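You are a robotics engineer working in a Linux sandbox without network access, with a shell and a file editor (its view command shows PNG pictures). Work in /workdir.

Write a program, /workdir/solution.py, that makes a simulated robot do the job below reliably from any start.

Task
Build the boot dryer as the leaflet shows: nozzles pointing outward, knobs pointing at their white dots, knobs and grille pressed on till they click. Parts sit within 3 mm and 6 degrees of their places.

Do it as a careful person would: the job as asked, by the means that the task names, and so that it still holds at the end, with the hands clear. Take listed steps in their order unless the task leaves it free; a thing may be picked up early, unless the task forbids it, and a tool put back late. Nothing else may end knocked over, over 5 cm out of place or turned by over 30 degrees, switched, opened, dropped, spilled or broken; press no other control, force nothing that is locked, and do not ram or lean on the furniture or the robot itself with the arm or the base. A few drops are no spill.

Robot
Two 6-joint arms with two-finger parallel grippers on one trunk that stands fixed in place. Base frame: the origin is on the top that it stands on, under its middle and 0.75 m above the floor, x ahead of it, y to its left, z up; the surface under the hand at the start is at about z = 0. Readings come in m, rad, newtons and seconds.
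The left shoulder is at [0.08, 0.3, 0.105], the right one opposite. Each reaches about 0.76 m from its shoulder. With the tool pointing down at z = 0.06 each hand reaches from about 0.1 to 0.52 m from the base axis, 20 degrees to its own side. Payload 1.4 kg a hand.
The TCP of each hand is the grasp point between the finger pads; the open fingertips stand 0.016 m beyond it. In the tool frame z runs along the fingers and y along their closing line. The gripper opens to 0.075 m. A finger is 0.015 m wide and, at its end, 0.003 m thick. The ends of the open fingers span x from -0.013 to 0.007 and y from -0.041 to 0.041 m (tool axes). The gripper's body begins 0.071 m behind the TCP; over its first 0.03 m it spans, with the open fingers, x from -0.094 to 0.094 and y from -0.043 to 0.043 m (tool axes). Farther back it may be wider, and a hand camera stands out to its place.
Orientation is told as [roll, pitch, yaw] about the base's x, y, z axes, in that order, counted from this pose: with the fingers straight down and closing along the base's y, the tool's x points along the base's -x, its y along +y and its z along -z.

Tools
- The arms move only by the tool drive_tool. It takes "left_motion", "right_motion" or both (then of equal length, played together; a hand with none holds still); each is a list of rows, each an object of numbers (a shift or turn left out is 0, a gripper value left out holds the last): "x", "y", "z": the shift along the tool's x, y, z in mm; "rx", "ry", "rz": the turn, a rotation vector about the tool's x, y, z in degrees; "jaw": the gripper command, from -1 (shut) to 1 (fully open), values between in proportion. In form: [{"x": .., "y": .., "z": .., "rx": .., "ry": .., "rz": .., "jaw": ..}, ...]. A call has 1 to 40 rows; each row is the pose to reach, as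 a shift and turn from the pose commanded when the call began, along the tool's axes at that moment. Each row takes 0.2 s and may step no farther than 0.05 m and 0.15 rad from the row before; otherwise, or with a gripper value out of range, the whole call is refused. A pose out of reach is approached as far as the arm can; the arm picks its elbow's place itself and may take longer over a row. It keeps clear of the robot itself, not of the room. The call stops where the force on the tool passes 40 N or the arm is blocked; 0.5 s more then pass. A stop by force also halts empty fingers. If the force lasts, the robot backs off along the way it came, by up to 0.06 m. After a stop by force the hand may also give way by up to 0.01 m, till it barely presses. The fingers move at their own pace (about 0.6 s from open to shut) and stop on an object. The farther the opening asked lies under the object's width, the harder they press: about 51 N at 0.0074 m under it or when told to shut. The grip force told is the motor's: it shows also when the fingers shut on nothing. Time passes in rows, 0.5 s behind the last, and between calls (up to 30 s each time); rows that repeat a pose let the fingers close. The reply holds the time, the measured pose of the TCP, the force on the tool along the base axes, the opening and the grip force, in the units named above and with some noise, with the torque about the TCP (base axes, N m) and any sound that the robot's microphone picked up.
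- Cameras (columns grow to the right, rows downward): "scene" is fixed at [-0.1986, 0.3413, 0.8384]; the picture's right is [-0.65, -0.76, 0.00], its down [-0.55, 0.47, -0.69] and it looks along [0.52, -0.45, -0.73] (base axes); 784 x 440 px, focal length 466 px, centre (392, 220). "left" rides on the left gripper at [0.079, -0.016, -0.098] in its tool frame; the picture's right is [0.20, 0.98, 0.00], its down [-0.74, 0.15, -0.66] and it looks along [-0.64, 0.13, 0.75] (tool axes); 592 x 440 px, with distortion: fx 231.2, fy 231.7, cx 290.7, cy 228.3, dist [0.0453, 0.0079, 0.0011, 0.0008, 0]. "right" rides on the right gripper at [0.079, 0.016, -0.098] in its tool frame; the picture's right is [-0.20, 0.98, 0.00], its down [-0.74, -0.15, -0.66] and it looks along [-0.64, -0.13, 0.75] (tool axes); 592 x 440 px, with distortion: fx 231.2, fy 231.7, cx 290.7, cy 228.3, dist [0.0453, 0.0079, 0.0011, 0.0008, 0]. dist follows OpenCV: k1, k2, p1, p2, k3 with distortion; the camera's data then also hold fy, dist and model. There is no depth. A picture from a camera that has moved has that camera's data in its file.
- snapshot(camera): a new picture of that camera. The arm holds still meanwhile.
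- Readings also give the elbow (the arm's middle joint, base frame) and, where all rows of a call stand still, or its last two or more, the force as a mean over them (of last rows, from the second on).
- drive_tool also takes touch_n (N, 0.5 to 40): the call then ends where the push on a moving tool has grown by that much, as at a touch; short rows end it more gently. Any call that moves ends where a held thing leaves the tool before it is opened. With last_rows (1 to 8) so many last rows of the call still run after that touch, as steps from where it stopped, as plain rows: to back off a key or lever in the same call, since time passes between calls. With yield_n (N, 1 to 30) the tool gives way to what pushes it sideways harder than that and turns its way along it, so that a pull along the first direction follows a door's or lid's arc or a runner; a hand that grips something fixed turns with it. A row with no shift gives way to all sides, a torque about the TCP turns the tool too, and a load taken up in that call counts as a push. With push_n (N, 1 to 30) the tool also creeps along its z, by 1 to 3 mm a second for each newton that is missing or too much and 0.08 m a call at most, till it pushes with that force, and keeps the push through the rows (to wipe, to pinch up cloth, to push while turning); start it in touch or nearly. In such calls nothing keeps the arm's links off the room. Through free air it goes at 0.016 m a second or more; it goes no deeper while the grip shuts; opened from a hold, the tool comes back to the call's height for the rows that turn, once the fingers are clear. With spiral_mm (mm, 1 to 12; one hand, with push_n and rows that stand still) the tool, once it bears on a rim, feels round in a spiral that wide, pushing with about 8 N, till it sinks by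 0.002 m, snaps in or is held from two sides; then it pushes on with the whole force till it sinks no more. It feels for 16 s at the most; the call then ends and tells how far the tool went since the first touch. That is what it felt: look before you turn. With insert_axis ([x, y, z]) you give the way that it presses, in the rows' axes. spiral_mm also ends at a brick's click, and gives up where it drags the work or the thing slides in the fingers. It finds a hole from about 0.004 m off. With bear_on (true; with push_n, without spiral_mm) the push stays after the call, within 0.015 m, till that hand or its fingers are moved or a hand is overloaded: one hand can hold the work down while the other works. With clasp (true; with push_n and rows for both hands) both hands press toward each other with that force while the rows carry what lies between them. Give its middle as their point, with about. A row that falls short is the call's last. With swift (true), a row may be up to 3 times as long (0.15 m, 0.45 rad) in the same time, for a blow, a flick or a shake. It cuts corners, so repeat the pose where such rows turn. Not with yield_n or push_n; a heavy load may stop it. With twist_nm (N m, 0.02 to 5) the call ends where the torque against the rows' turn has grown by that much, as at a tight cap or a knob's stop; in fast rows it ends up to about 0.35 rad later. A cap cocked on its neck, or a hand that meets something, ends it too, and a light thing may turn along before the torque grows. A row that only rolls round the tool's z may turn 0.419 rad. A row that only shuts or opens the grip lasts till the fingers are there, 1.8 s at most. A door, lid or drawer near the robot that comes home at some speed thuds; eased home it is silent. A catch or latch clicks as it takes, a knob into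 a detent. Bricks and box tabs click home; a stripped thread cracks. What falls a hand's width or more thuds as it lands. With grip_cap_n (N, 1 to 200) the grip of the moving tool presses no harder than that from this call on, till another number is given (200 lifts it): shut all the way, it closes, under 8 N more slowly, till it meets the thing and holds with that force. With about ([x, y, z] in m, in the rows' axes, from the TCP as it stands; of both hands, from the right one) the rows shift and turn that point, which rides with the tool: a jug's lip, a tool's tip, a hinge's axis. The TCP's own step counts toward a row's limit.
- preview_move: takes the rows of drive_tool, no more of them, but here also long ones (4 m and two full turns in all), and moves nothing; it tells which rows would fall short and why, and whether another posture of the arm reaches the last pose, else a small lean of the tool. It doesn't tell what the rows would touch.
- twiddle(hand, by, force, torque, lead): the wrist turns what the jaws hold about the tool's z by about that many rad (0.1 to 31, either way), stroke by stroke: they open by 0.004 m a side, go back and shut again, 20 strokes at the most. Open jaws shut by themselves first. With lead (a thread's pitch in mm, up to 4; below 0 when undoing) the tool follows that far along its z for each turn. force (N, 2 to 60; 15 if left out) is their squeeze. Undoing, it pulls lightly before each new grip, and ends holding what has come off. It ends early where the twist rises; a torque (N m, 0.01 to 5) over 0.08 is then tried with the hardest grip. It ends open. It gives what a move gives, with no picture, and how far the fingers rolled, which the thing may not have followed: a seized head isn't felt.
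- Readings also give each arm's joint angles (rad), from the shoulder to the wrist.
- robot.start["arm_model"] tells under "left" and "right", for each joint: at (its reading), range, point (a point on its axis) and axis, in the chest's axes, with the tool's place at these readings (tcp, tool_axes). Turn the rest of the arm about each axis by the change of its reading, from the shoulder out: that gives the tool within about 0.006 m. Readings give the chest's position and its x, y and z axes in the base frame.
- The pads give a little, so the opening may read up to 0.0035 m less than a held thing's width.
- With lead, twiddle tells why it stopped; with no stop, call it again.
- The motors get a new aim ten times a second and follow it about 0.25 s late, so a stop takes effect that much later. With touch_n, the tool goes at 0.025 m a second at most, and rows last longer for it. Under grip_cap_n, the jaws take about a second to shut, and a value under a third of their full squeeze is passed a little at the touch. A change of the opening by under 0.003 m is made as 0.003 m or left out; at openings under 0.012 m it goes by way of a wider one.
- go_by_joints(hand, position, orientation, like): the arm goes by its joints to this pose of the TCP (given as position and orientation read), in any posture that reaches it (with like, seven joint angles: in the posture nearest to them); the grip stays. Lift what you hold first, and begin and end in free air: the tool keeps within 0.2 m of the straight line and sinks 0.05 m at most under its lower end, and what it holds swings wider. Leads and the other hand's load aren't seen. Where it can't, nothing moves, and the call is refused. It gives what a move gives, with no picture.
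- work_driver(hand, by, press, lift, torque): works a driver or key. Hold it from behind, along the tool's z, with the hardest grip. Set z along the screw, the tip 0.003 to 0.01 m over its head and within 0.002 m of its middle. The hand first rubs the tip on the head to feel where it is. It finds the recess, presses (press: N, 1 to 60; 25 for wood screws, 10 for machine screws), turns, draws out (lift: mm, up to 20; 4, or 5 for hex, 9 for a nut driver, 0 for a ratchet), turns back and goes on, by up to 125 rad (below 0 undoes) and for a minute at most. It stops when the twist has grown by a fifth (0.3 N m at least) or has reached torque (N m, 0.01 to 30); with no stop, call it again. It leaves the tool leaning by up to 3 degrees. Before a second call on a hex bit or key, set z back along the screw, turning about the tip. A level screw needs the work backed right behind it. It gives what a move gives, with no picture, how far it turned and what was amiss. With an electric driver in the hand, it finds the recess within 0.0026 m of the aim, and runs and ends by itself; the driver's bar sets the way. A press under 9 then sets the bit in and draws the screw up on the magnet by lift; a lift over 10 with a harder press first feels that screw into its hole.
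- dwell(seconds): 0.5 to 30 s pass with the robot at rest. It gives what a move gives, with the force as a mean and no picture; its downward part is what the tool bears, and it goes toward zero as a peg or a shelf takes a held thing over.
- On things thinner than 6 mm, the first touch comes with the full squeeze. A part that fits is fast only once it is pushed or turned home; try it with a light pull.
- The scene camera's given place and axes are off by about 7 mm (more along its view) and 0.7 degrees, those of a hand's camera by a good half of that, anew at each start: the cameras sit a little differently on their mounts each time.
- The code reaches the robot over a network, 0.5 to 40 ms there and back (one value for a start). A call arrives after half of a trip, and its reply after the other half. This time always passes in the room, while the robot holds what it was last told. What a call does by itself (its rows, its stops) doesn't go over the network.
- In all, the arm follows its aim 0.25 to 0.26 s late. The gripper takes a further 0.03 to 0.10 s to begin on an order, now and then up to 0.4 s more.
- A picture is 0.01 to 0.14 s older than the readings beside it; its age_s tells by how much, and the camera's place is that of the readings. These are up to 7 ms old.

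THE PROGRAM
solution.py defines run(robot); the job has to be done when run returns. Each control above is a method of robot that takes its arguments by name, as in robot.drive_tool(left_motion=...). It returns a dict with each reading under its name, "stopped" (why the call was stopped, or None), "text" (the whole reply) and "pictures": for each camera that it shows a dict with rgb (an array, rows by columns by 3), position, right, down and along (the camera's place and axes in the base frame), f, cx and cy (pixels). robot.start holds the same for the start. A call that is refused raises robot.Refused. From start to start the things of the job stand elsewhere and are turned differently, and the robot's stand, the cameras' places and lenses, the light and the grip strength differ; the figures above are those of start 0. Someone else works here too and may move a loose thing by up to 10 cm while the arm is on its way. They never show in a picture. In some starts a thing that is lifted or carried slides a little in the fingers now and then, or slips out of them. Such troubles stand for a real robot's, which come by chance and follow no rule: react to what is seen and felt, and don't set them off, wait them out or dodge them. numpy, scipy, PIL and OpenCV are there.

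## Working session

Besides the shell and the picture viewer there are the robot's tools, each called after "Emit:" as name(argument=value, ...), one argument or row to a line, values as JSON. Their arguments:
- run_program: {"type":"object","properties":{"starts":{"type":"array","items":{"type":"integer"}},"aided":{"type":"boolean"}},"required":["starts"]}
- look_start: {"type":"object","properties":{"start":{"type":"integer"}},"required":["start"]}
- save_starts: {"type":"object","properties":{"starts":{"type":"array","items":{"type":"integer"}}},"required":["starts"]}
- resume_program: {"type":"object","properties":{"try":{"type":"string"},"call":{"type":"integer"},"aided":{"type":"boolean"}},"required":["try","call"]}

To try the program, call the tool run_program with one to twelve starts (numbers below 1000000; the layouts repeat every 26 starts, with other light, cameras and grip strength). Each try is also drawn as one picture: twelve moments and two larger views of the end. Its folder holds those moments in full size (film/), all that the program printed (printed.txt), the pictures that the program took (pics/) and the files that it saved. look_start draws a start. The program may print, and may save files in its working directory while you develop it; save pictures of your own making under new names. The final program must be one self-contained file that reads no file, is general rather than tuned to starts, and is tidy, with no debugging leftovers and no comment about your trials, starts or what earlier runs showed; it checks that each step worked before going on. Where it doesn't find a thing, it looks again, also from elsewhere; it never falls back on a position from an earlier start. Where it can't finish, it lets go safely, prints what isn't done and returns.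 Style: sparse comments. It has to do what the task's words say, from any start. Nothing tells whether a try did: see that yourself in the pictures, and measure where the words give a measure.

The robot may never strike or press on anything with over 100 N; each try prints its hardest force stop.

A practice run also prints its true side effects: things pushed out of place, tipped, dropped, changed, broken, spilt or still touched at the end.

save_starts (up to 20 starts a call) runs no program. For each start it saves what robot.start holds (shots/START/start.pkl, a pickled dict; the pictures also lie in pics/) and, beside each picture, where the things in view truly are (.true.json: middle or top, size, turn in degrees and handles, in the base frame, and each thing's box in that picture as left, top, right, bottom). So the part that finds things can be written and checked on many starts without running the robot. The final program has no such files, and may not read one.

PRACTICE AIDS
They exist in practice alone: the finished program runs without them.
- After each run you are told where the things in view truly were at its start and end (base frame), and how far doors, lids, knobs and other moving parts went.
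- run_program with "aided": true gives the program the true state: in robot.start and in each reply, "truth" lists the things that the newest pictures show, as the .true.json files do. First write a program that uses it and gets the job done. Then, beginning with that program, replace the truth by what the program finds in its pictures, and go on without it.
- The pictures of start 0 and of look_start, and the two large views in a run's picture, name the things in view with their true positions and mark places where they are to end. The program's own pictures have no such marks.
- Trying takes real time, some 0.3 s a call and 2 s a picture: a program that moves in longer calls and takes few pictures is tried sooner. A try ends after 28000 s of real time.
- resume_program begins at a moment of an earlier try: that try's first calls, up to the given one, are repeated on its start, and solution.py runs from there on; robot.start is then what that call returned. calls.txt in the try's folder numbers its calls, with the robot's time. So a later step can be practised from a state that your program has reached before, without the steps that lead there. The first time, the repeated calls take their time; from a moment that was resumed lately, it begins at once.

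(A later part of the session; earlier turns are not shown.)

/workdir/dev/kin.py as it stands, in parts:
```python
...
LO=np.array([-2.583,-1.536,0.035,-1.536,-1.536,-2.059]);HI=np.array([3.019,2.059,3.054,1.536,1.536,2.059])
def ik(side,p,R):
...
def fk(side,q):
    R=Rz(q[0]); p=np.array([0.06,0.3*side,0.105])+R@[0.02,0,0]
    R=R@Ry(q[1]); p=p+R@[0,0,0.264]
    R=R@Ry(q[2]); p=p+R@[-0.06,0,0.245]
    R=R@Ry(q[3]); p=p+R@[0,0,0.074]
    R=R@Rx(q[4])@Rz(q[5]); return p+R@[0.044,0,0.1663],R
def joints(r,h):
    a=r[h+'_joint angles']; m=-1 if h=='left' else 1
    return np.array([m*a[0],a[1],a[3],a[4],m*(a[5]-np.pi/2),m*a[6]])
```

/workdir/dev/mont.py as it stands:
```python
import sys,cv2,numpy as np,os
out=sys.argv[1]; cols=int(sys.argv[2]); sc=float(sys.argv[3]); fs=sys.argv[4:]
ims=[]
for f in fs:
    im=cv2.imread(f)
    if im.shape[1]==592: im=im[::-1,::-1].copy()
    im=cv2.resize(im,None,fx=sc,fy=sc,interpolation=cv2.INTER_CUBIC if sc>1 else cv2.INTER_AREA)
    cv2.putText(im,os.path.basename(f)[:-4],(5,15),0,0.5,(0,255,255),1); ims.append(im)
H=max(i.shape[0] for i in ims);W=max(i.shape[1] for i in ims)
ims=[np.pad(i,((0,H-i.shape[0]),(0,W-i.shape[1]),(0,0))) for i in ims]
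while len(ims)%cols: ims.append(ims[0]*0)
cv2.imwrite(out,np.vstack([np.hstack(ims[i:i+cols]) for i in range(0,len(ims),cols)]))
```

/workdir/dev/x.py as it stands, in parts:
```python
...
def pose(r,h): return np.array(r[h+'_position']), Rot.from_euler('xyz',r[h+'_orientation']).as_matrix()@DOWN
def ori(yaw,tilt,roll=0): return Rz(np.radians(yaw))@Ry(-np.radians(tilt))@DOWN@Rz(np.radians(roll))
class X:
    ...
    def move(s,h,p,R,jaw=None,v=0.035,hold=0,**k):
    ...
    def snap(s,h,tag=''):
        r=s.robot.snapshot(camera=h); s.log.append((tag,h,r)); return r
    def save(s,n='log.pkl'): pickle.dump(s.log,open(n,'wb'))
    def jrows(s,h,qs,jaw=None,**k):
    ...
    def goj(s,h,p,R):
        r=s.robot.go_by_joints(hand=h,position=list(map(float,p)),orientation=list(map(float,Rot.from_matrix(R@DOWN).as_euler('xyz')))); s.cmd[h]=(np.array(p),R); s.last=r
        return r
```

```bash
cd /workdir; python3 -c "import matplotlib" ; cat > /tmp/p.py <<'E'
import sys; sys.path.insert(0,'dev')
from x import *
np.set_printoptions(precision=1,suppress=True,linewidth=170)
L=pickle.load(open('runs/006_start1/L.pkl','rb'))
for i,(h,k,q,r) in enumerate(L[:45]+L[135:]):
    side=1 if h=='left' else -1
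    if k=='go': q0=q
    qm=joints(r,h); q2=ik(side,*pose(r,h))
    print(h[0],k,'%5.1f'%((q-q0)[0]*1000),(q2-q0)*1000,(q2-q)*1000,r[h+'_wrist_force'])
E
python3 /tmp/p.py
```

```text
r go   0.0 [ -3.9  17.1 -18.8  39.5 -21.7 -14.5] [ -3.9  17.1 -18.8  39.5 -21.7 -14.5] [1.8, 0.7, 2.3]
r st   0.0 [ -0.3  15.5 -16.4  17.2 -10.4  -8.8] [ -0.3  15.5 -16.4  17.2 -10.4  -8.8] [2.0, 0.1, 1.9]
r st   3.0 [ 1.6 15.  -9.  14.8 -2.5 -5.5] [ -1.4  12.  -12.    7.3 -10.  -13. ] [2.1, -0.7, 1.4]
r st   6.0 [ 1.2 15.9 -4.  16.  -0.8 -0.5] [ -4.8   9.9 -10.    1.  -15.8 -15.5] [1.1, 0.1, 2.1]
r st   9.0 [ 1.  15.6 -2.2 17.   7.5  7.8] [ -8.    6.6 -11.2  -5.5 -15.  -14.7] [1.7, 0.1, 0.7]
r st  12.0 [ 4.6 15.   4.  15.1 14.5 16. ] [ -7.4   3.   -8.  -14.9 -15.5 -14. ] [0.3, 0.2, 1.3]
r st  15.0 [ 9.1 14.4 10.6 17.  24.9 22.7] [ -5.9  -0.6  -4.4 -20.5 -12.6 -14.8] [0.8, 0.6, 1.2]
r st  18.0 [11.6 16.2  9.1 30.7 33.8 31.5] [ -6.4  -1.8  -8.9 -14.3 -11.2 -13.5] [-0.4, -0.9, -0.1]
r st  21.0 [14.3 16.4  9.8 35.6 40.  42.7] [ -6.7  -4.6 -11.2 -16.9 -12.5  -9.8] [0.3, -0.4, 1.4]
r st  24.0 [19.9 14.6 15.  43.6 49.8 50. ] [ -4.1  -9.4  -9.  -16.4 -10.2 -10. ] [0.1, -0.6, 1.0]
r st  27.0 [20.9 15.2 17.6 46.4 57.7 53. ] [ -6.1 -11.8  -9.4 -21.1  -9.8 -14.5] [0.6, -0.4, 0.9]
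r st  30.0 [23.4 20.7 16.3 61.5 64.3 62.5] [ -6.6  -9.3 -13.7 -13.5 -10.7 -12.5] [-0.3, -1.6, 0.6]
r st  27.0 [23.  20.5 16.4 61.5 64.1 62.1] [ -4.   -6.5 -10.6  -6.   -3.4  -5.4] [1.2, 0.4, 2.2]
r st  24.0 [21.8 20.2 16.6 61.1 61.5 61. ] [-2.2 -3.8 -7.4  1.1  1.5  1. ] [-0.8, -0.4, 0.5]
r st  21.0 [22.1 20.4 16.5 61.2 61.7 61.3] [ 1.1 -0.6 -4.5  8.7  9.2  8.8] [0.4, -0.2, 0.1]
r st  18.0 [18.1 19.5 17.3 59.9 51.8 55.9] [ 0.1  1.5 -0.7 14.9  6.8 10.9] [0.9, 0.0, 0.4]
r st  15.0 [17.5 19.  16.4 53.4 45.8 50.6] [ 2.5  4.   1.4 15.9  8.3 13.1] [0.6, 0.3, 0.2]
r st  12.0 [16.7 18.9 17.2 43.1 41.9 44.9] [ 4.7  6.9  5.2 13.1 11.9 14.9] [1.0, 0.5, 0.1]
r st   9.0 [14.7 18.5 16.2 38.3 31.9 36.9] [ 5.7  9.5  7.2 15.8  9.4 14.4] [0.2, 0.9, -0.5]
r st   6.0 [11.6 15.3 17.9 28.  26.1 25. ] [ 5.6  9.3 11.9 13.  11.1 10. ] [-0.1, 0.0, -0.1]
r st   3.0 [ 9.8 13.6 16.8 17.9 17.  17.7] [ 6.8 10.6 13.8 10.4  9.5 10.2] [0.6, 0.8, -0.4]
r st   0.0 [ 7.7 12.9 16.5 15.7 15.1 14.1] [ 7.7 12.9 16.5 15.7 15.1 14.1] [0.2, 1.3, -0.3]
r st  -3.0 [ 2.8 11.7  9.2 14.3  4.4  7. ] [ 5.8 14.7 12.2 21.8 11.9 14.5] [-0.2, 0.4, -1.9]
r st  -6.0 [ 1.1  8.8  6.1  2.8 -4.2 -1. ] [ 7.1 14.8 12.1 17.8 10.8 14. ] [-0.1, 0.1, -0.8]
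r st  -9.0 [  0.4   0.2   8.5  -7.4 -10.  -11.3] [ 9.4  9.2 17.5 15.1 12.5 11.2] [-0.1, 0.8, -0.7]
r st -12.0 [ -2.1   0.8   5.3 -10.  -15.  -11.9] [ 9.9 12.8 17.3 20.  15.  18.1] [-0.4, 0.7, -0.7]
r st -15.0 [ -5.3  -3.5   3.9 -22.6 -24.  -19.1] [ 9.7 11.5 18.9 14.9 13.5 18.4] [0.1, 0.4, -0.3]
r st -18.0 [-10.3  -5.4   3.6 -27.6 -35.3 -32.2] [ 7.7 12.6 21.6 17.4  9.7 12.8] [-0.2, 0.8, -1.0]
r st -21.0 [-17.3  -8.   -4.4 -31.2 -47.1 -42. ] [ 3.7 13.  16.6 21.3  5.4 10.5] [0.1, 0.0, -0.2]
r st -24.0 [-21.6 -12.7  -5.3 -39.5 -53.9 -51.1] [ 2.4 11.3 18.7 20.5  6.1  8.9] [0.2, 0.0, -1.5]
r st -27.0 [-23.3 -19.8  -7.6 -54.  -60.5 -59.5] [ 3.7  7.2 19.4 13.5  7.   8. ] [-1.0, 0.7, -0.8]
r st -30.0 [-21.9 -20.7  -8.9 -58.8 -63.4 -63. ] [ 8.1  9.3 21.1 16.2 11.6 12. ] [0.1, 0.7, -1.4]
r st -27.0 [-23.1 -20.   -9.8 -58.5 -65.5 -65.4] [ 3.9  7.  17.2  9.   2.   2.1] [-0.5, 0.6, -1.0]
r st -24.0 [-20.1 -20.9  -7.5 -59.9 -62.9 -64.7] [ 3.9  3.1 16.5  0.1 -2.9 -4.7] [0.3, 0.6, -0.5]
r st -21.0 [-20.5 -21.1  -7.4 -59.9 -60.5 -64.3] [  0.5  -0.1  13.6  -7.4  -8.  -11.8] [0.6, -0.1, 0.0]
r st -18.0 [-19.8 -18.5 -11.6 -56.3 -55.7 -62.2] [ -1.8  -0.5   6.4 -11.3 -10.7 -17.2] [-0.2, -1.0, -1.5]
r st -15.0 [-18.8 -19.8  -9.7 -52.1 -50.6 -47.6] [ -3.8  -4.8   5.3 -14.6 -13.1 -10.1] [-1.7, -1.1, -0.7]
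r st -12.0 [-16.4 -19.8  -8.9 -42.8 -37.1 -41.7] [ -4.4  -7.8   3.1 -12.8  -7.1 -11.7] [-1.0, -1.0, -1.7]
r st  -9.0 [-15.  -18.7 -10.  -38.7 -30.4 -32. ] [ -6.   -9.7  -1.  -16.2  -7.9  -9.5] [-0.6, -1.3, -0.5]
r st  -6.0 [-13.2 -17.1  -9.3 -26.9 -24.6 -26.3] [ -7.2 -11.1  -3.3 -11.9  -9.6 -11.3] [-0.5, -2.3, 0.4]
r st  -3.0 [-10.4  -7.4 -10.9 -13.8 -16.9 -17.1] [-7.4 -4.4 -7.9 -6.3 -9.4 -9.6] [0.5, -1.2, -0.1]
r st   0.0 [ -9.2  -8.2  -9.4 -14.4 -16.7 -16.9] [ -9.2  -8.2  -9.4 -14.4 -16.7 -16.9] [-0.6, -0.2, 0.2]
r dw   0.0 [ -9.2  -7.  -10.4 -12.6 -16.8 -16.8] [ -9.2  -7.  -10.4 -12.6 -16.8 -16.8] [-0.3, -1.1, 0.7]
r dw   0.0 [ -9.   -7.4  -9.7 -12.9 -16.7 -16.7] [ -9.   -7.4  -9.7 -12.9 -16.7 -16.7] [0.9, -0.5, 0.4]
r dw   0.0 [-10.   -8.3  -8.1 -13.6 -17.3 -17.5] [-10.   -8.3  -8.1 -13.6 -17.3 -17.5] [0.1, 0.3, 0.4]
l go   0.0 [  0.5  -4.7  20.1  30.5 -13.8  -9.7] [  0.5  -4.7  20.1  30.5 -13.8  -9.7] [-2.8, 0.1, -1.2]
l st   0.0 [ 1.6 -5.  12.4 19.2 -9.4 -6.9] [ 1.6 -5.  12.4 19.2 -9.4 -6.9] [-2.0, 0.6, -0.2]
l st   3.0 [ 3.5 -3.6 11.2 17.  -4.7 -4. ] [  0.5  -6.6   8.2   9.5 -12.2 -11.5] [-2.2, -0.9, -1.7]
l st   6.0 [ 5.4 -4.1 11.7 16.6  5.5  6.8] [ -0.6 -10.1   5.7   1.6  -9.5  -8.2] [-1.1, -1.2, -0.8]
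l st   9.0 [ 6.4 -4.  11.6 16.5 12.4 14. ] [ -2.6 -13.    2.6  -6.  -10.1  -8.5] [-0.3, 0.4, 0.8]
l st  12.0 [ 6.3 -4.  12.2 17.9 19.2 19. ] [ -5.7 -16.    0.2 -12.1 -10.8 -11. ] [-0.7, 0.3, -0.5]
l st  15.0 [10.  -4.4 13.7 17.8 28.7 31.1] [ -5.  -19.4  -1.3 -19.7  -8.8  -6.4] [-0.6, 0.2, 0.1]
l st  18.0 [11.7 -2.5 14.8 23.9 30.5 33.2] [ -6.3 -20.5  -3.2 -21.1 -14.5 -11.8] [-0.4, -0.8, 0.5]
l st  21.0 [13.8  1.3 15.6 33.4 39.7 43.8] [ -7.2 -19.7  -5.4 -19.1 -12.8  -8.7] [-1.0, -0.3, 0.6]
l st  24.0 [16.7  6.5 15.3 46.7 45.9 49.3] [ -7.3 -17.5  -8.7 -13.3 -14.1 -10.7] [-1.9, -1.2, 0.4]
l st  27.0 [20.  13.6 16.4 53.7 55.5 59.1] [ -7.  -13.4 -10.6 -13.8 -12.   -8.4] [-0.8, -0.6, 0.7]
l st  30.0 [22.4 16.3 17.4 64.4 61.5 67.6] [ -7.6 -13.7 -12.6 -10.6 -13.5  -7.4] [-0.7, -0.2, 0.9]
l st  27.0 [24.9 16.  18.5 63.7 64.2 67.1] [ -2.1 -11.   -8.5  -3.8  -3.3  -0.4] [-0.6, 0.5, 0.2]
l st  24.0 [23.2 17.1 16.4 65.6 62.4 67.4] [-0.8 -6.9 -7.6  5.6  2.4  7.4] [-0.1, 0.0, 0.4]
l st  21.0 [19.9 16.5 16.4 65.  57.8 61.8] [-1.1 -4.5 -4.6 12.5  5.3  9.3] [-1.1, 0.7, 0.2]
l st  18.0 [19.6 16.8 15.7 65.2 53.9 54.6] [ 1.6 -1.2 -2.3 20.2  8.9  9.6] [0.0, 0.0, -0.2]
l st  15.0 [18.7 16.1 16.1 55.3 48.5 47.5] [ 3.7  1.1  1.1 17.8 11.  10. ] [-0.2, 0.5, 0.1]
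l st  12.0 [17.7 16.6 14.8 47.  40.5 41.2] [ 5.7  4.6  2.8 17.  10.5 11.2] [-0.1, 0.5, 0.5]
l st   9.0 [16.2 15.5 15.4 42.4 34.3 38.5] [ 7.2  6.5  6.4 19.9 11.8 16. ] [-0.3, 0.7, -1.0]
l st   6.0 [12.1 15.6 14.5 34.1 26.2 23.3] [ 6.1  9.6  8.5 19.1 11.2  8.3] [0.1, -0.5, -0.1]
l st   3.0 [ 7.8 15.4 14.5 29.3 16.3 15.5] [ 4.8 12.4 11.5 21.8  8.8  8. ] [-0.5, 0.5, -1.9]
l st   0.0 [ 7.  16.  12.7 18.5 14.4 13.5] [ 7.  16.  12.7 18.5 14.4 13.5] [0.3, 0.5, -0.7]
l st  -3.0 [ 5.4 15.5 12.7 10.   7.7  4.3] [ 8.4 18.5 15.7 17.5 15.2 11.8] [-0.5, -0.1, -0.3]
l st  -6.0 [ 0.1 14.8  6.2  8.4 -3.3 -8.1] [ 6.1 20.8 12.2 23.4 11.7  6.9] [-0.4, 0.7, -2.1]
l st  -9.0 [ -5.3  14.6   3.4   1.9 -13.8 -13.1] [ 3.7 23.6 12.4 24.4  8.7  9.4] [-0.2, 0.2, -2.0]
l st -12.0 [ -6.9   2.2   3.9 -25.1 -22.3 -22.5] [ 5.1 14.2 15.9  4.9  7.7  7.5] [0.0, -0.4, -0.3]
l st -15.0 [ -8.1   3.1   1.4 -23.2 -25.4 -30.3] [ 6.9 18.1 16.4 14.3 12.1  7.2] [0.1, 0.7, -1.1]
l st -18.0 [-10.6   1.9   0.3 -27.7 -31.  -33. ] [ 7.4 19.9 18.3 17.3 14.  12. ] [-0.2, 0.5, -1.4]
l st -21.0 [-13.4   0.9  -1.8 -31.2 -38.7 -44.1] [ 7.6 21.9 19.2 21.3 13.8  8.4] [0.1, 0.9, -1.5]
l st -24.0 [-19.2  -2.1  -5.3 -43.3 -47.9 -52.7] [ 4.8 21.9 18.7 16.7 12.1  7.3] [0.1, 0.3, -1.1]
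l st -27.0 [-20.2  -5.2 -14.4 -45.9 -52.3 -58.7] [ 6.8 21.8 12.6 21.6 15.2  8.8] [1.7, -0.6, -0.8]
l st -30.0 [-21.6  -6.7 -16.  -53.6 -57.1 -61.8] [ 8.4 23.3 14.  21.4 17.9 13.2] [0.6, -0.3, -1.0]
l st -27.0 [-22.6  -8.5 -16.5 -58.  -60.4 -61.8] [ 4.4 18.5 10.5  9.5  7.1  5.7] [0.4, -0.4, -0.7]
l st -24.0 [-22.3  -8.5 -16.9 -57.7 -59.5 -61. ] [ 1.7 15.5  7.1  2.3  0.5 -1. ] [2.0, 1.1, 0.3]
l st -21.0 [-21.8  -8.8 -15.3 -59.  -59.  -60.6] [-0.8 12.2  5.7 -6.5 -6.5 -8.1] [-1.0, -0.3, -0.6]
l st -18.0 [-17.5  -8.8 -16.3 -57.4 -52.9 -54.7] [  0.5   9.2   1.7 -12.4  -7.9  -9.7] [1.7, -0.4, 0.3]
l st -15.0 [-17.3  -9.  -15.4 -56.3 -49.4 -44.4] [ -2.3   6.   -0.4 -18.8 -11.9  -6.9] [-0.2, -0.8, -1.0]
l st -12.0 [-17.   -8.1 -16.4 -50.5 -43.9 -38.8] [ -5.    3.9  -4.4 -20.5 -13.9  -8.8] [1.1, -1.0, 0.5]
l st  -9.0 [-14.2  -6.5 -17.5 -42.5 -32.  -33. ] [ -5.2   2.5  -8.5 -20.   -9.5 -10.5] [0.3, -0.8, 1.3]
l st  -6.0 [ -9.   -8.3 -15.3 -28.4 -21.9 -21.1] [ -3.   -2.3  -9.3 -13.4  -6.9  -6.1] [0.3, -0.2, 0.0]
l st  -3.0 [ -9.2  -9.6 -12.  -23.3 -22.5 -19.5] [ -6.2  -6.6  -9.  -15.8 -15.  -12. ] [0.6, -0.8, 0.0]
l st   0.0 [ -6.8  -7.9  -0.4 -21.  -13.6  -9.7] [ -6.8  -7.9  -0.4 -21.  -13.6  -9.7] [-0.1, -0.2, 1.1]
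l dw   0.0 [ -6.8  -8.3   1.2 -19.3  -9.9  -6.3] [ -6.8  -8.3   1.2 -19.3  -9.9  -6.3] [-0.4, -0.9, -0.3]
l dw   0.0 [ -6.6  -8.4   1.8 -19.7  -9.7  -6.2] [ -6.6  -8.4   1.8 -19.7  -9.7  -6.2] [0.4, 0.1, 0.3]
l dw   0.0 [ -4.3  -8.8   2.2 -19.8  -8.1  -4.6] [ -4.3  -8.8   2.2 -19.8  -8.1  -4.6] [-0.6, -0.9, 0.1]Traceback (most recent call last):
  File "<string>", line 1, in <module>
    import matplotlib
ModuleNotFoundError: No module named 'matplotlib'
```

```bash
cd /workdir; cat >> dev/x.py <<'E'
    def jmove(s,h,p,R,jaw=None,hold=1,**k):
        side=1 if h=='left' else -1
        q1=ik(side,np.array(p,float),R)
        if q1 is None or np.any(q1<LO+0.02) or np.any(q1>HI-0.02): print('unreachable',p,q1); return None
        q0=ik(side,*s.cmd[h]); n=1
        while True:
            qs=[q0+(q1-q0)*i/n for i in range(n+1)]; P=[fk(side,q) for q in qs]
            if all(np.linalg.norm(a[0]-b[0])<0.035 and Rot.from_matrix(a[1].T@b[1]).magnitude()<0.13 for a,b in zip(P,P[1:])): break
            n+=1
        qs=qs[1:]+[q1]*hold
        for i in range(0,len(qs),40): r=s.jrows(h,qs[i:i+40],jaw,**k)
        return r
    def radial(s,h,p):
        return np.degrees(np.arctan2(p[1]-(0.3 if h=='left' else -0.3),p[0]-0.06))
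E
cat > solution.py <<'E'
import sys; sys.path.insert(0,'/workdir/dev')
from x import *
def run(robot):
    x=X(robot); rng=np.random.default_rng(0)
    for h,side in (('right',-1),('left',1)):
        x.move(h,[0.38,0.3*side,0.2],ori(0,25)); x.goj(h,np.array([0.38,0.3*side,0.2]),ori(0,25))
    for h,side in (('right',-1),('left',1)):
        for j in (1,0.5,0,-0.5,-1,1):
            x.jmove(h,[0.38,0.3*side,0.2],ori(0,25),jaw=j,hold=4); x.snap(h,'jaw')
        n=0
        while n<22:
            tilt=rng.uniform(0,35); p=np.array([rng.uniform(0.2,0.36),side*rng.uniform(-0.08,0.2),rng.uniform(0.135,0.22)])
            yaw=np.degrees(np.arctan2(-0.008-p[1],0.42-p[0]))+rng.uniform(-25,25)
            R=ori(yaw,tilt); q=ik(side,p,R)
            if q is None or np.any(q<LO+0.03) or np.any(q>HI-0.03): continue
            c=p+R@[0.079,0,-0.098]; d=np.array([0.334,-0.008,0.06])-c; d/=np.linalg.norm(d)
            if d@R@[-0.64,0,0.75]<0.88: continue
            x.jmove(h,p,R,hold=2); x.snap(h,'base'); n+=1
        x.jmove(h,[0.38,0.3*side,0.2],ori(0,25))
        parts={'right':[(0.305,-0.189,0.07),(0.38,-0.235,0.125),(0.075,-0.157,0.09),(0.333,-0.247,0.12),(0.38,-0.344,0.125),(0.314,-0.377,0.13),(0.52,-0.288,0.06)],
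               'left':[(0.262,0.3,0.06),(0.244,0.196,0.06),(0.163,0.492,0.04),(0.205,0.376,0.125),(0.401,0.206,0.11),(0.444,0.342,0.125)]}[h]
        for p in parts:
            p=np.array(p); a=x.radial(h,p)
            if x.jmove(h,[p[0],p[1],0.16],ori(a,20)) is None: continue
            for dy,t in ((0,20),(-50,5),(50,5)):
                if x.jmove(h,[p[0],p[1],max(p[2],0.13)],ori(a+dy,t+(15 if p[0]>0.43 else 0))) is None: continue
                if p[2]<0.12 and dy==0: x.jmove(h,p,ori(a+dy,t),hold=2)
                x.snap(h,'part')
                if p[2]<0.12 and dy==0: x.jmove(h,[p[0],p[1],0.14],ori(a+dy,t))
            x.jmove(h,[p[0],p[1],0.16],ori(a,20))
        x.jmove(h,[0.38,0.3*side,0.2],ori(0,25))
    x.save()
E
```

```text
(no output)
```

Emit:
run_program(
  starts=[1],
  aided=true,
)

```text
start 1: the program ran to its end; ended at 279 s after 238 calls; force stops 0; side effects: none; picture: runs/007_start1/film.png
truly, at the start (base frame, m): boot dryer base middle [0.334, -0.008, 0.042], turned -90.0 degrees; cedar scent block middle [0.075, -0.157, 0.023], turned -24.0 degrees; drip cup middle [0.163, 0.492, 0.007], turned -160.0 degrees; long air tube middle [0.205, 0.376, 0.048], turned 133.0 degrees; shoe nozzle middle [0.401, 0.206, 0.04], turned -50.0 degrees; drip cup middle [0.52, -0.288, 0.007], turned 162.0 degrees; long air tube middle [0.115, -0.4, 0.048], turned 87.0 degrees; shoe nozzle middle [0.333, -0.247, 0.04], turned 6.0 degrees; drip cup middle [0.026, 0.157, 0.007], turned 143.0 degrees; long air tube middle [0.53, 0.368, 0.048], turned -32.0 degrees; short extension tube middle [0.362, 0.404, 0.036], turned -73.0 degrees; boot nozzle middle [0.444, 0.342, 0.048], turned 144.0 degrees; drip cup middle [0.404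, -0.522, 0.007], turned -23.0 degrees; long air tube middle [0.458, -0.37, 0.048], turned -91.0 degrees; short extension tube middle [0.38, -0.344, 0.036], turned 168.0 degrees; boot nozzle middle [0.314, -0.377, 0.048], turned -93.0 degrees
truly, at the end (base frame, m): boot dryer base middle [0.334, -0.008, 0.042], turned -90.0 degrees; cedar scent block middle [0.075, -0.157, 0.023], turned -24.0 degrees; drip cup middle [0.163, 0.492, 0.007], turned -160.0 degrees; long air tube middle [0.205, 0.376, 0.048], turned 133.0 degrees; shoe nozzle middle [0.401, 0.206, 0.04], turned -50.0 degrees; drip cup middle [0.52, -0.288, 0.007], turned 162.0 degrees; shoe nozzle middle [0.333, -0.247, 0.04], turned 6.0 degrees; drip cup middle [0.026, 0.157, 0.007], turned 143.0 degrees; long air tube middle [0.53, 0.368, 0.048], turned -32.0 degrees; short extension tube middle [0.362, 0.404, 0.036], turned -73.0 degrees; boot nozzle middle [0.444, 0.342, 0.048], turned 144.0 degrees; drip cup middle [0.404, -0.522, 0.007], turned -23.0 degrees; long air tube middle [0.458, -0.37, 0.048], turned -91.0 degrees; short extension tube middle [0.38, -0.344, 0.036], turned 168.0 degrees; boot nozzle middle [0.314, -0.377, 0.048], turned -93.0 degrees; dryer intake grille middle [0.244, 0.196, 0.011], turned -91.0 degrees
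moved right [ 0.38 -0.3   0.2 ] err [-3.   3.5  1.3] [ 0.74  1.39 -0.24] None 1.4 [1.4, -0.4, 1.5] 0.075 0.0 
moved left [0.38 0.3  0.2 ] err [-4.9 -3.8  0.2] [-0.63  1.39 -0.11] None 3.4 [1.2, 0.1, 1.9] 0.075 0.1
```

```bash
cd /workdir; cat > /tmp/q.py <<'E'
import pickle,cv2,numpy as np,os
L=pickle.load(open('runs/007_start1/log.pkl','rb'))
os.makedirs('d1',exist_ok=True)
T={}
for i,(tag,h,r) in enumerate(L):
    cv2.imwrite(f'd1/{i:03d}_{tag}_{h}.png',r['pictures'][h]['rgb'][:,:,::-1])
    for t in r.get('truth',[]): T[(t['name'],tuple(t['centre']))]=t
for k,t in sorted(T.items()): print(t)
print([ (i,L[i][2][L[i][1]+'_finger_gap']) for i in range(len(L)) if L[i][0]=='jaw'])
E
python3 /tmp/q.py | cut -c1-170; ls d1 | tr '\n' ' '; python3 dev/mont.py v/a.png 3 1 $(ls d1/*part_right.png | sed -n '1p;2p;4p;5p;7p;10p;11p;14p;17p')
```

```text
{'name': 'boot dryer base', 'centre': [0.334, -0.008, 0.042], 'size': [0.27, 0.24, 0.084], 'yaw': -90.0, 'tilt': 0, 'foot_top_z': [0.0, 0.084]}
{'name': 'boot nozzle', 'centre': [0.314, -0.377, 0.048], 'size': [0.066, 0.038, 0.095], 'yaw': -93.0, 'tilt': 0, 'foot_top_z': [0.0, 0.095]}
{'name': 'boot nozzle', 'centre': [0.444, 0.342, 0.048], 'size': [0.066, 0.038, 0.095], 'yaw': 144.0, 'tilt': 0, 'foot_top_z': [0.0, 0.095]}
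{'name': 'cedar scent block', 'centre': [0.075, -0.157, 0.023], 'size': [0.04, 0.014, 0.045], 'yaw': -24.0, 'tilt': 0, 'foot_top_z': [0.0, 0.045]}
{'name': 'drip cup', 'centre': [0.026, 0.157, 0.007], 'size': [0.06, 0.06, 0.014], 'yaw': 143.0, 'tilt': 0, 'foot_top_z': [0.0, 0.014]}
{'name': 'drip cup', 'centre': [0.163, 0.492, 0.007], 'size': [0.06, 0.06, 0.014], 'yaw': -160.0, 'tilt': 0, 'foot_top_z': [0.0, 0.014]}
{'name': 'drip cup', 'centre': [0.404, -0.522, 0.007], 'size': [0.06, 0.06, 0.014], 'yaw': -23.0, 'tilt': 0, 'foot_top_z': [0.0, 0.014]}
{'name': 'drip cup', 'centre': [0.52, -0.288, 0.007], 'size': [0.06, 0.06, 0.014], 'yaw': 162.0, 'tilt': 0, 'foot_top_z': [0.0, 0.014]}
{'name': 'dryer air filter', 'centre': [0.262, 0.3, 0.014], 'size': [0.048, 0.048, 0.028], 'yaw': -107.0, 'tilt': 0, 'foot_top_z': [0.0, 0.028]}
{'name': 'long air tube', 'centre': [0.115, -0.4, 0.048], 'size': [0.038, 0.038, 0.095], 'yaw': 87.0, 'tilt': 0, 'foot_top_z': [0.0, 0.095]}
{'name': 'long air tube', 'centre': [0.205, 0.376, 0.048], 'size': [0.038, 0.038, 0.095], 'yaw': 133.0, 'tilt': 0, 'foot_top_z': [0.0, 0.095]}
{'name': 'long air tube', 'centre': [0.458, -0.37, 0.048], 'size': [0.038, 0.038, 0.095], 'yaw': -91.0, 'tilt': 0, 'foot_top_z': [0.0, 0.095]}
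{'name': 'long air tube', 'centre': [0.53, 0.368, 0.048], 'size': [0.038, 0.038, 0.095], 'yaw': -32.0, 'tilt': 0, 'foot_top_z': [0.0, 0.095]}
{'name': 'shoe nozzle', 'centre': [0.333, -0.247, 0.04], 'size': [0.059, 0.038, 0.08], 'yaw': 6.0, 'tilt': 0, 'foot_top_z': [0.0, 0.08]}
{'name': 'shoe nozzle', 'centre': [0.401, 0.206, 0.04], 'size': [0.059, 0.038, 0.08], 'yaw': -50.0, 'tilt': 0, 'foot_top_z': [0.0, 0.08]}
{'name': 'short extension tube', 'centre': [0.362, 0.404, 0.036], 'size': [0.038, 0.038, 0.072], 'yaw': -73.0, 'tilt': 0, 'foot_top_z': [0.0, 0.072]}
{'name': 'short extension tube', 'centre': [0.38, -0.344, 0.036], 'size': [0.038, 0.038, 0.072], 'yaw': 168.0, 'tilt': 0, 'foot_top_z': [0.0, 0.072]}
000_jaw_right.png 001_jaw_right.png 002_jaw_right.png 003_jaw_right.png 004_jaw_right.png 005_jaw_right.png 006_base_right.png 007_base_right.png 008_base_right.png 009_base_right.png 010_base_right.png 011_base_right.png 012_base_right.png 013_base_right.png 014_base_right.png 015_base_right.png 016_base_right.png 017_base_right.png 018_base_right.png 019_base_right.png 020_base_right.png 021_base_right.png 022_base_right.png 023_base_right.png 024_base_right.png 025_base_right.png 026_base_right.png 027_base_right.png 028_part_right.png 029_part_right.png 030_part_right.png 031_part_right.png 032_part_right.png 033_part_right.png 034_part_right.png 035_part_right.png 036_part_right.png 037_part_right.png 038_part_right.png 039_part_right.png 040_part_right.png 041_part_right.png 042_part_right.png 043_part_right.png 044_part_right.png 045_part_right.png 046_part_right.png 047_part_right.png 048_part_right.png 049_jaw_left.png 050_jaw_left.png 051_jaw_left.png 052_jaw_left.png 053_jaw_left.png 054_jaw_left.png 055_base_left.png 056_base_left.png 057_base_left.png 058_base_left.png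 059_base_left.png 060_base_left.png 061_base_left.png 062_base_left.png 063_base_left.png 064_base_left.png 065_base_left.png 066_base_left.png 067_base_left.png 068_base_left.png 069_base_left.png 070_base_left.png 071_base_left.png 072_base_left.png 073_base_left.png 074_base_left.png 075_base_left.png 076_base_left.png 077_part_left.png 078_part_left.png 079_part_left.png 080_part_left.png 081_part_left.png 082_part_left.png 083_part_left.png 084_part_left.png 085_part_left.png 086_part_left.png 087_part_left.png 088_part_left.png 089_part_left.png 090_part_left.png 091_part_left.png 092_part_left.png 093_part_left.png 094_part_left.png Traceback (most recent call last):
  File "/tmp/q.py", line 9, in <module>
    print([ (i,L[i][2][L[i][1]+'_finger_gap']) for i in range(len(L)) if L[i][0]=='jaw'])
               ~~~~~~~^^^^^^^^^^^^^^^^^^^^^^^
KeyError: 'right_finger_gap'
```

View /workdir/v/a.png

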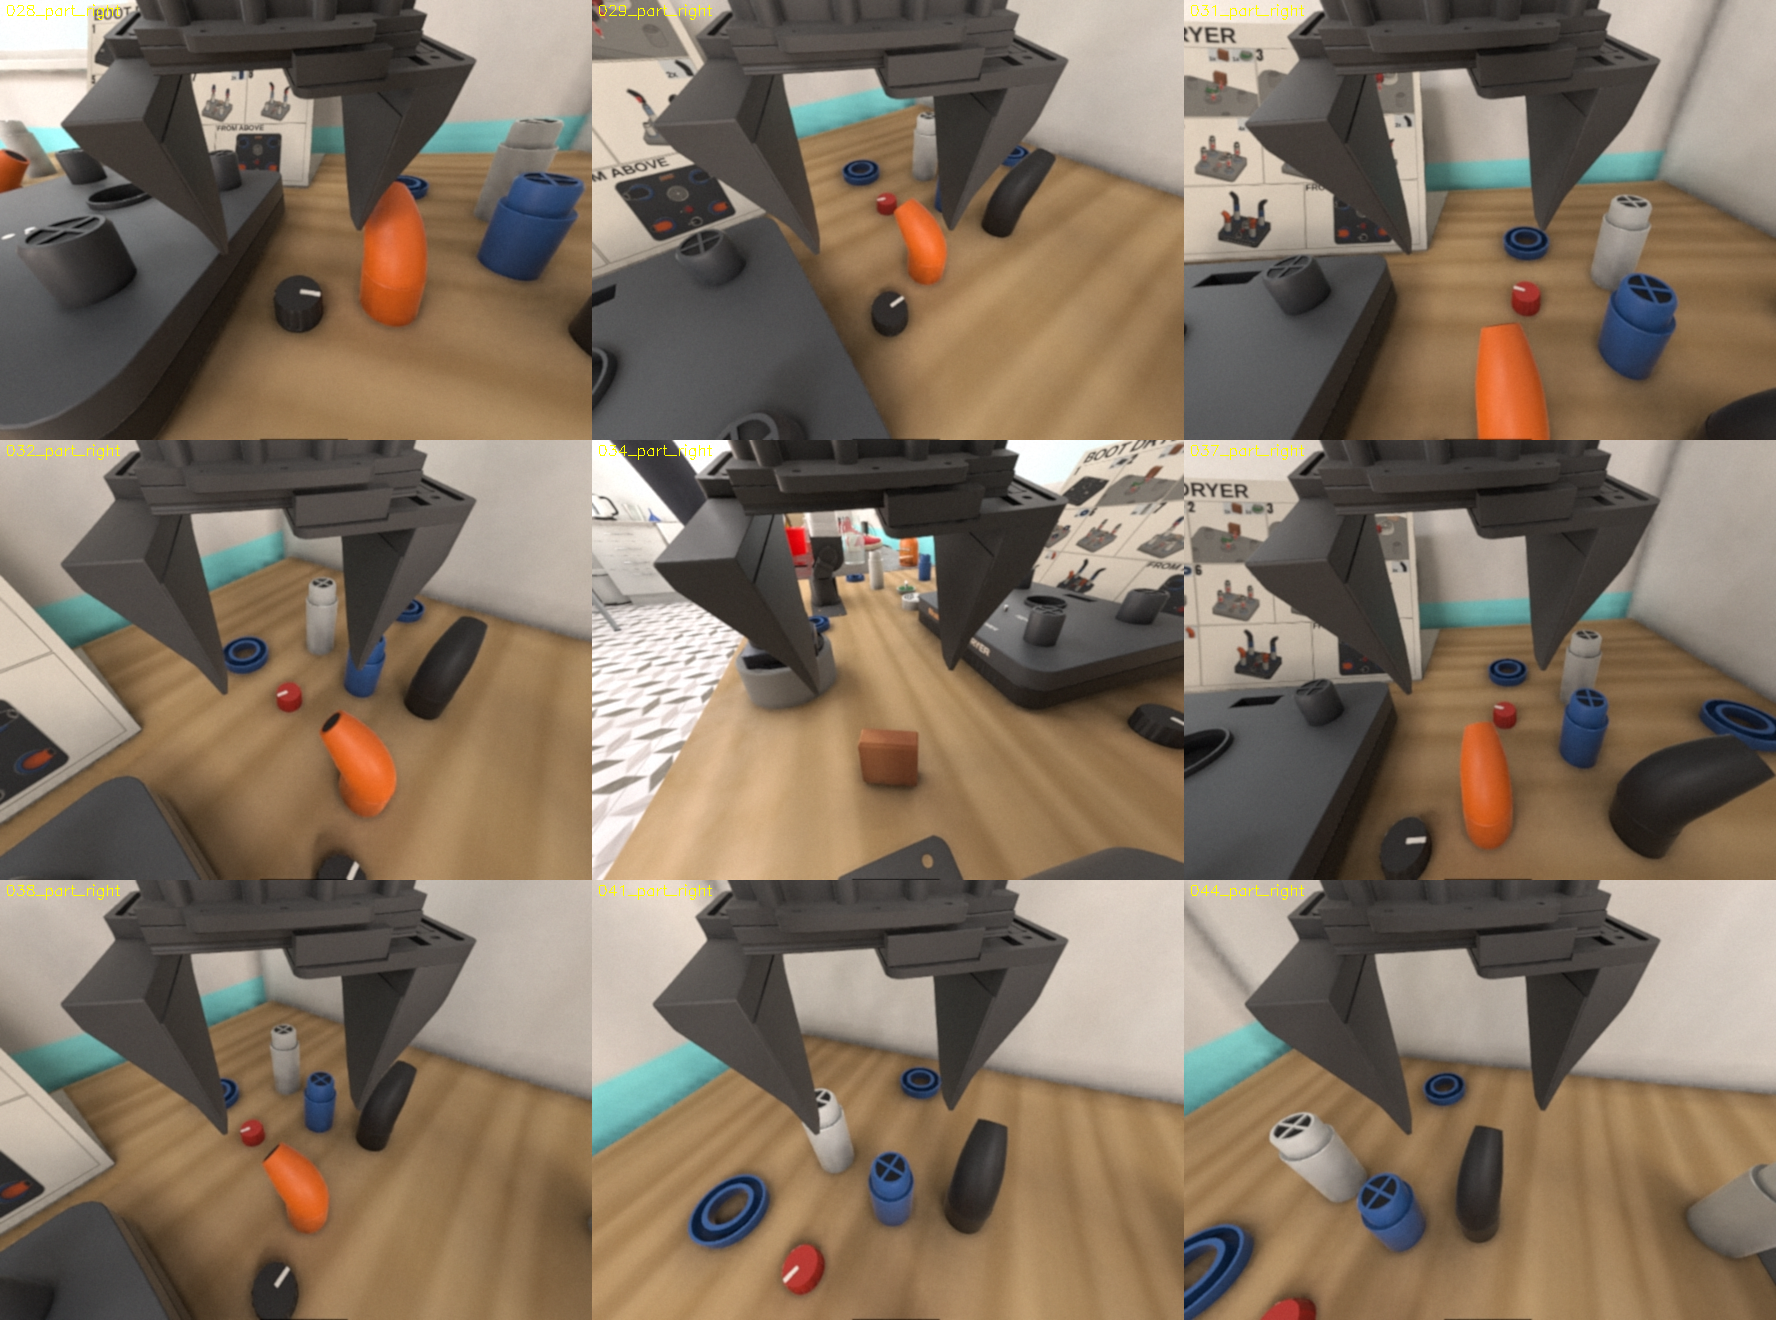

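```bash
cd /workdir; python3 dev/mont.py v/a.png 3 1 d1/077* d1/080* d1/083* d1/055* d1/060* d1/012*; python3 -c "
import pickle
L=pickle.load(open('runs/007_start1/log.pkl','rb')); print(L[0][2].keys(), L[0][2]['text'])"
```

```text
dict_keys(['stopped', 'text', 'taken', 'truth', 'pictures']) taken
```

View /workdir/v/a.png

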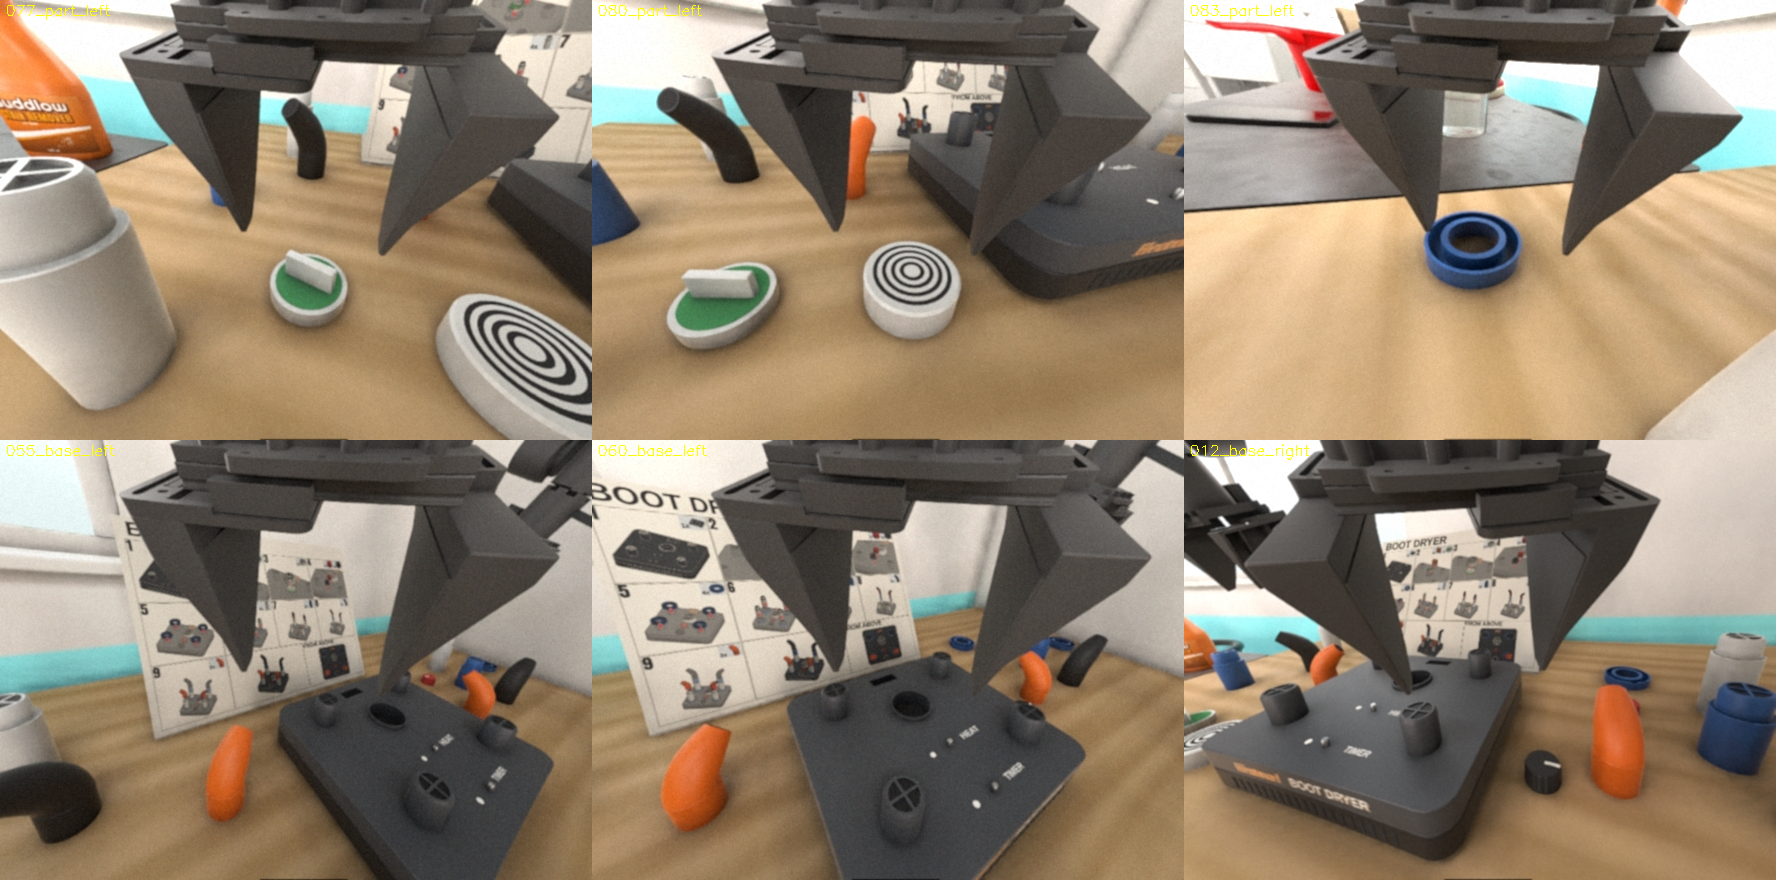

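```bash
cd /workdir; cat > /tmp/r.py <<'E'
import pickle,cv2,numpy as np,json,sys
sys.path.insert(0,'dev'); from kin import *
def proj(c,P):
    X=(P-c['position'])@np.array([c['right'],c['down'],c['along']]).T
    x,y=X[...,0]/X[...,2],X[...,1]/X[...,2]
    k1,k2,p1,p2,k3=c.get('dist',np.zeros(5)); r2=x*x+y*y; s=1+r2*(k1+r2*(k2+r2*k3))
    return c['f']*(x*s+2*p1*x*y+p2*(r2+2*x*x))+c['cx'], c.get('fy',c['f'])*(y*s+p1*(r2+2*y*y)+2*p2*x*y)+c['cy']
def rect(c,cen,yaw,z):
    a,b=np.meshgrid(np.arange(150,-150,-.5),np.arange(150,-150,-.5),indexing='ij')
    P=np.stack([a/1000,b/1000,0*a+z],-1)@Rz(np.radians(yaw+90)).T+[cen[0],cen[1],0]
    u,v=proj(c,P); im=cv2.remap(c['rgb'][:,:,::-1].copy(),u.astype('f4'),v.astype('f4'),cv2.INTER_CUBIC)
    im=(255*(im/255.)**0.6).astype('u1')
    for k in range(0,600,100): cv2.line(im,(k,0),(k,600),(0,255,0),1); cv2.line(im,(0,k),(600,k),(0,255,0),1)
    return im
ims=[]
for s in (5,15,10):
    d=pickle.load(open(f'shots/{s}/start.pkl','rb')); t=json.load(open(f'shots/{s}/pics/000_scene.true.json'))['things'][0]
    ims.append(rect(d['pictures']['scene'],t['centre'],t['yaw'],0.06))
L=pickle.load(open('runs/007_start1/log.pkl','rb'))
for i in (60,12,55): ims.append(rect(L[i][2]['pictures'][L[i][1]],[0.334,-0.008],-90,0.06))
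cv2.imwrite('v/a.png',np.vstack([np.hstack(ims[:3]),np.hstack(ims[3:])]))
E
python3 /tmp/r.py
```

```text
(no output)
```

View /workdir/v/a.png

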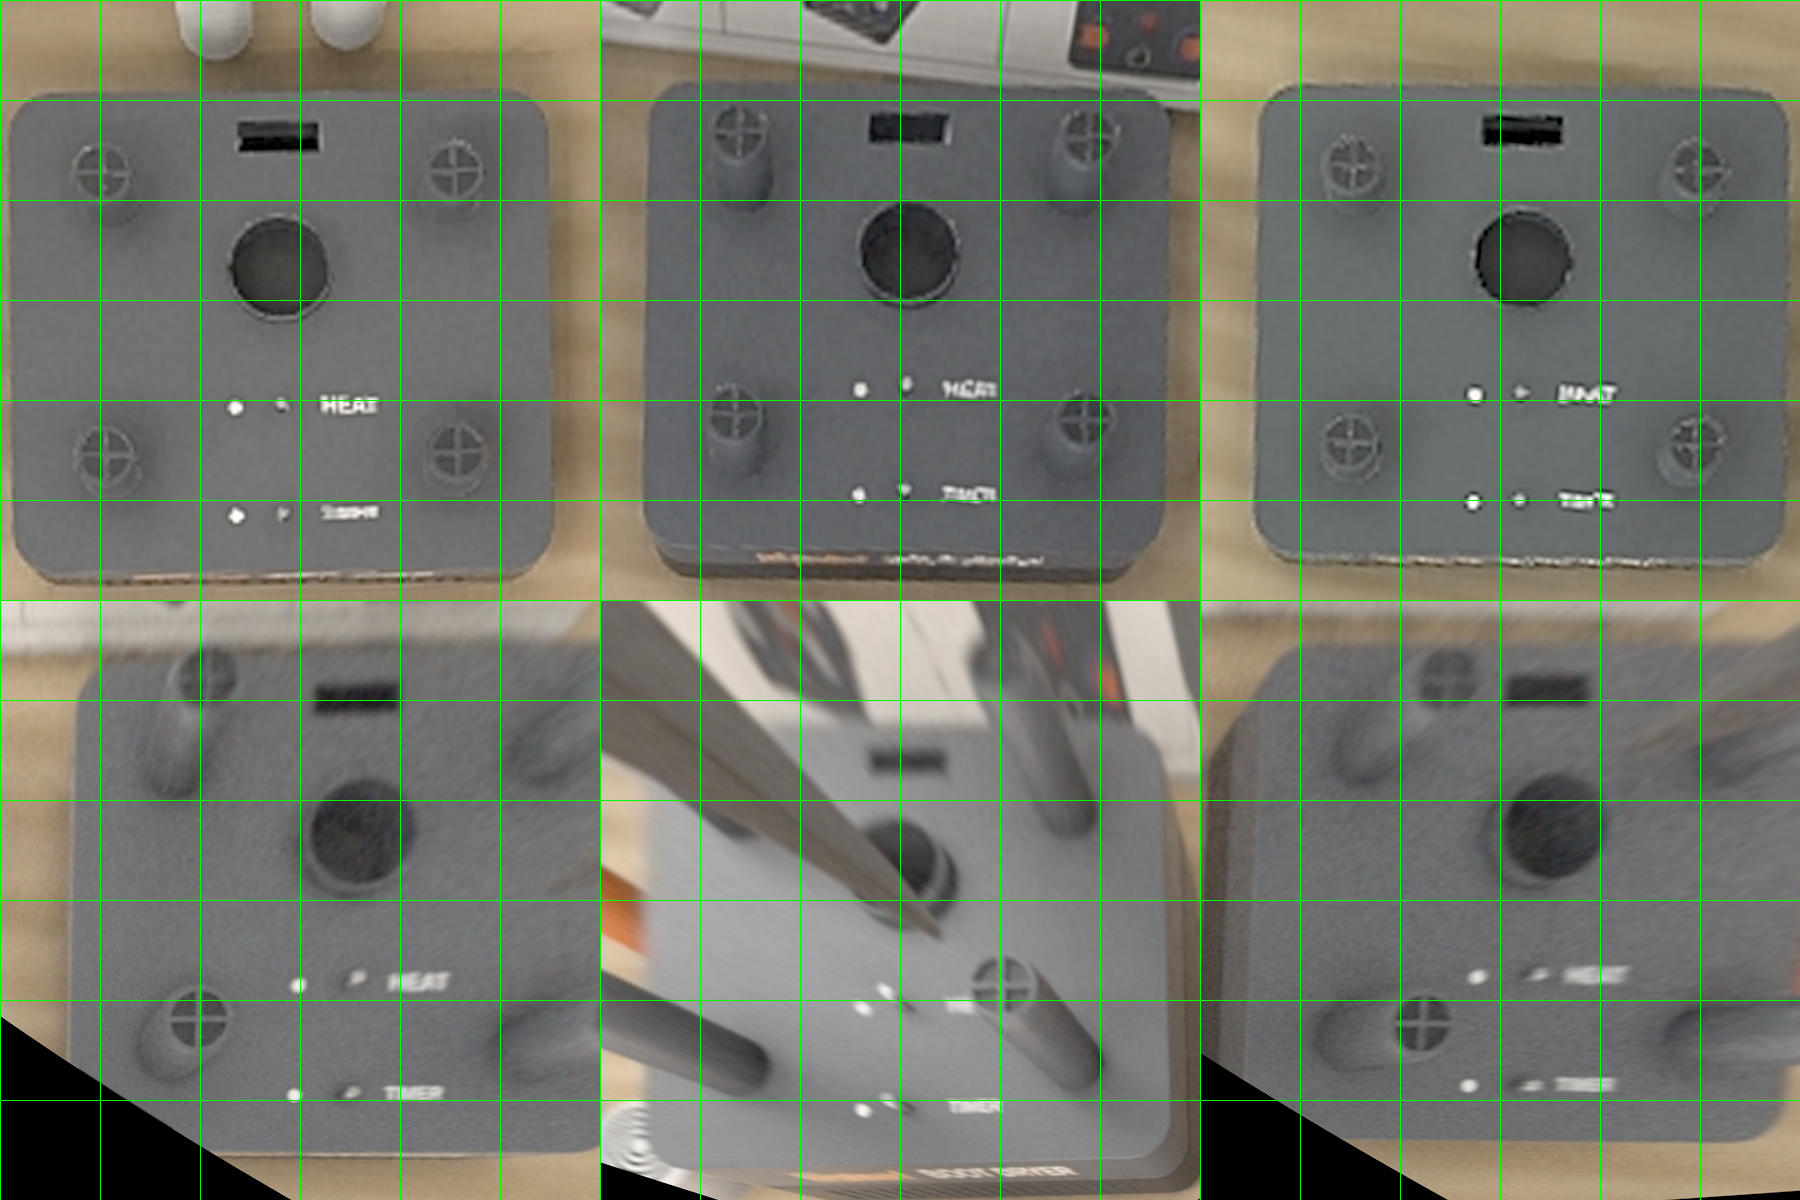

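```bash
cd /workdir; cat > dev/zoom.py <<'E'
import sys,cv2,numpy as np
# usage: out cols scale gamma file:x,y,w,h ...   (upright coords for hand pictures)
out=sys.argv[1];cols=int(sys.argv[2]);s=float(sys.argv[3]);g=float(sys.argv[4]);ims=[]
for a in sys.argv[5:]:
    f,b=a.split(':');x,y,w,h=map(int,b.split(','));im=cv2.imread(f)
    if im.shape[1]==592: im=im[::-1,::-1]
    im=cv2.resize(im[y:y+h,x:x+w],None,fx=s,fy=s,interpolation=cv2.INTER_CUBIC)
    ims.append((255*(im/255.)**g).astype('u1'))
H=max(i.shape[0] for i in ims);W=max(i.shape[1] for i in ims)
ims=[np.pad(i,((0,H-i.shape[0]),(0,W-i.shape[1]),(0,0))) for i in ims]
while len(ims)%cols: ims.append(ims[0]*0)
cv2.imwrite(out,np.vstack([np.hstack(ims[i:i+cols]) for i in range(0,len(ims),cols)]))
E
python3 dev/mont.py v/a.png 5 0.55 $(ls d1/*base_right.png | head -20)
```

```text
(no output)
```

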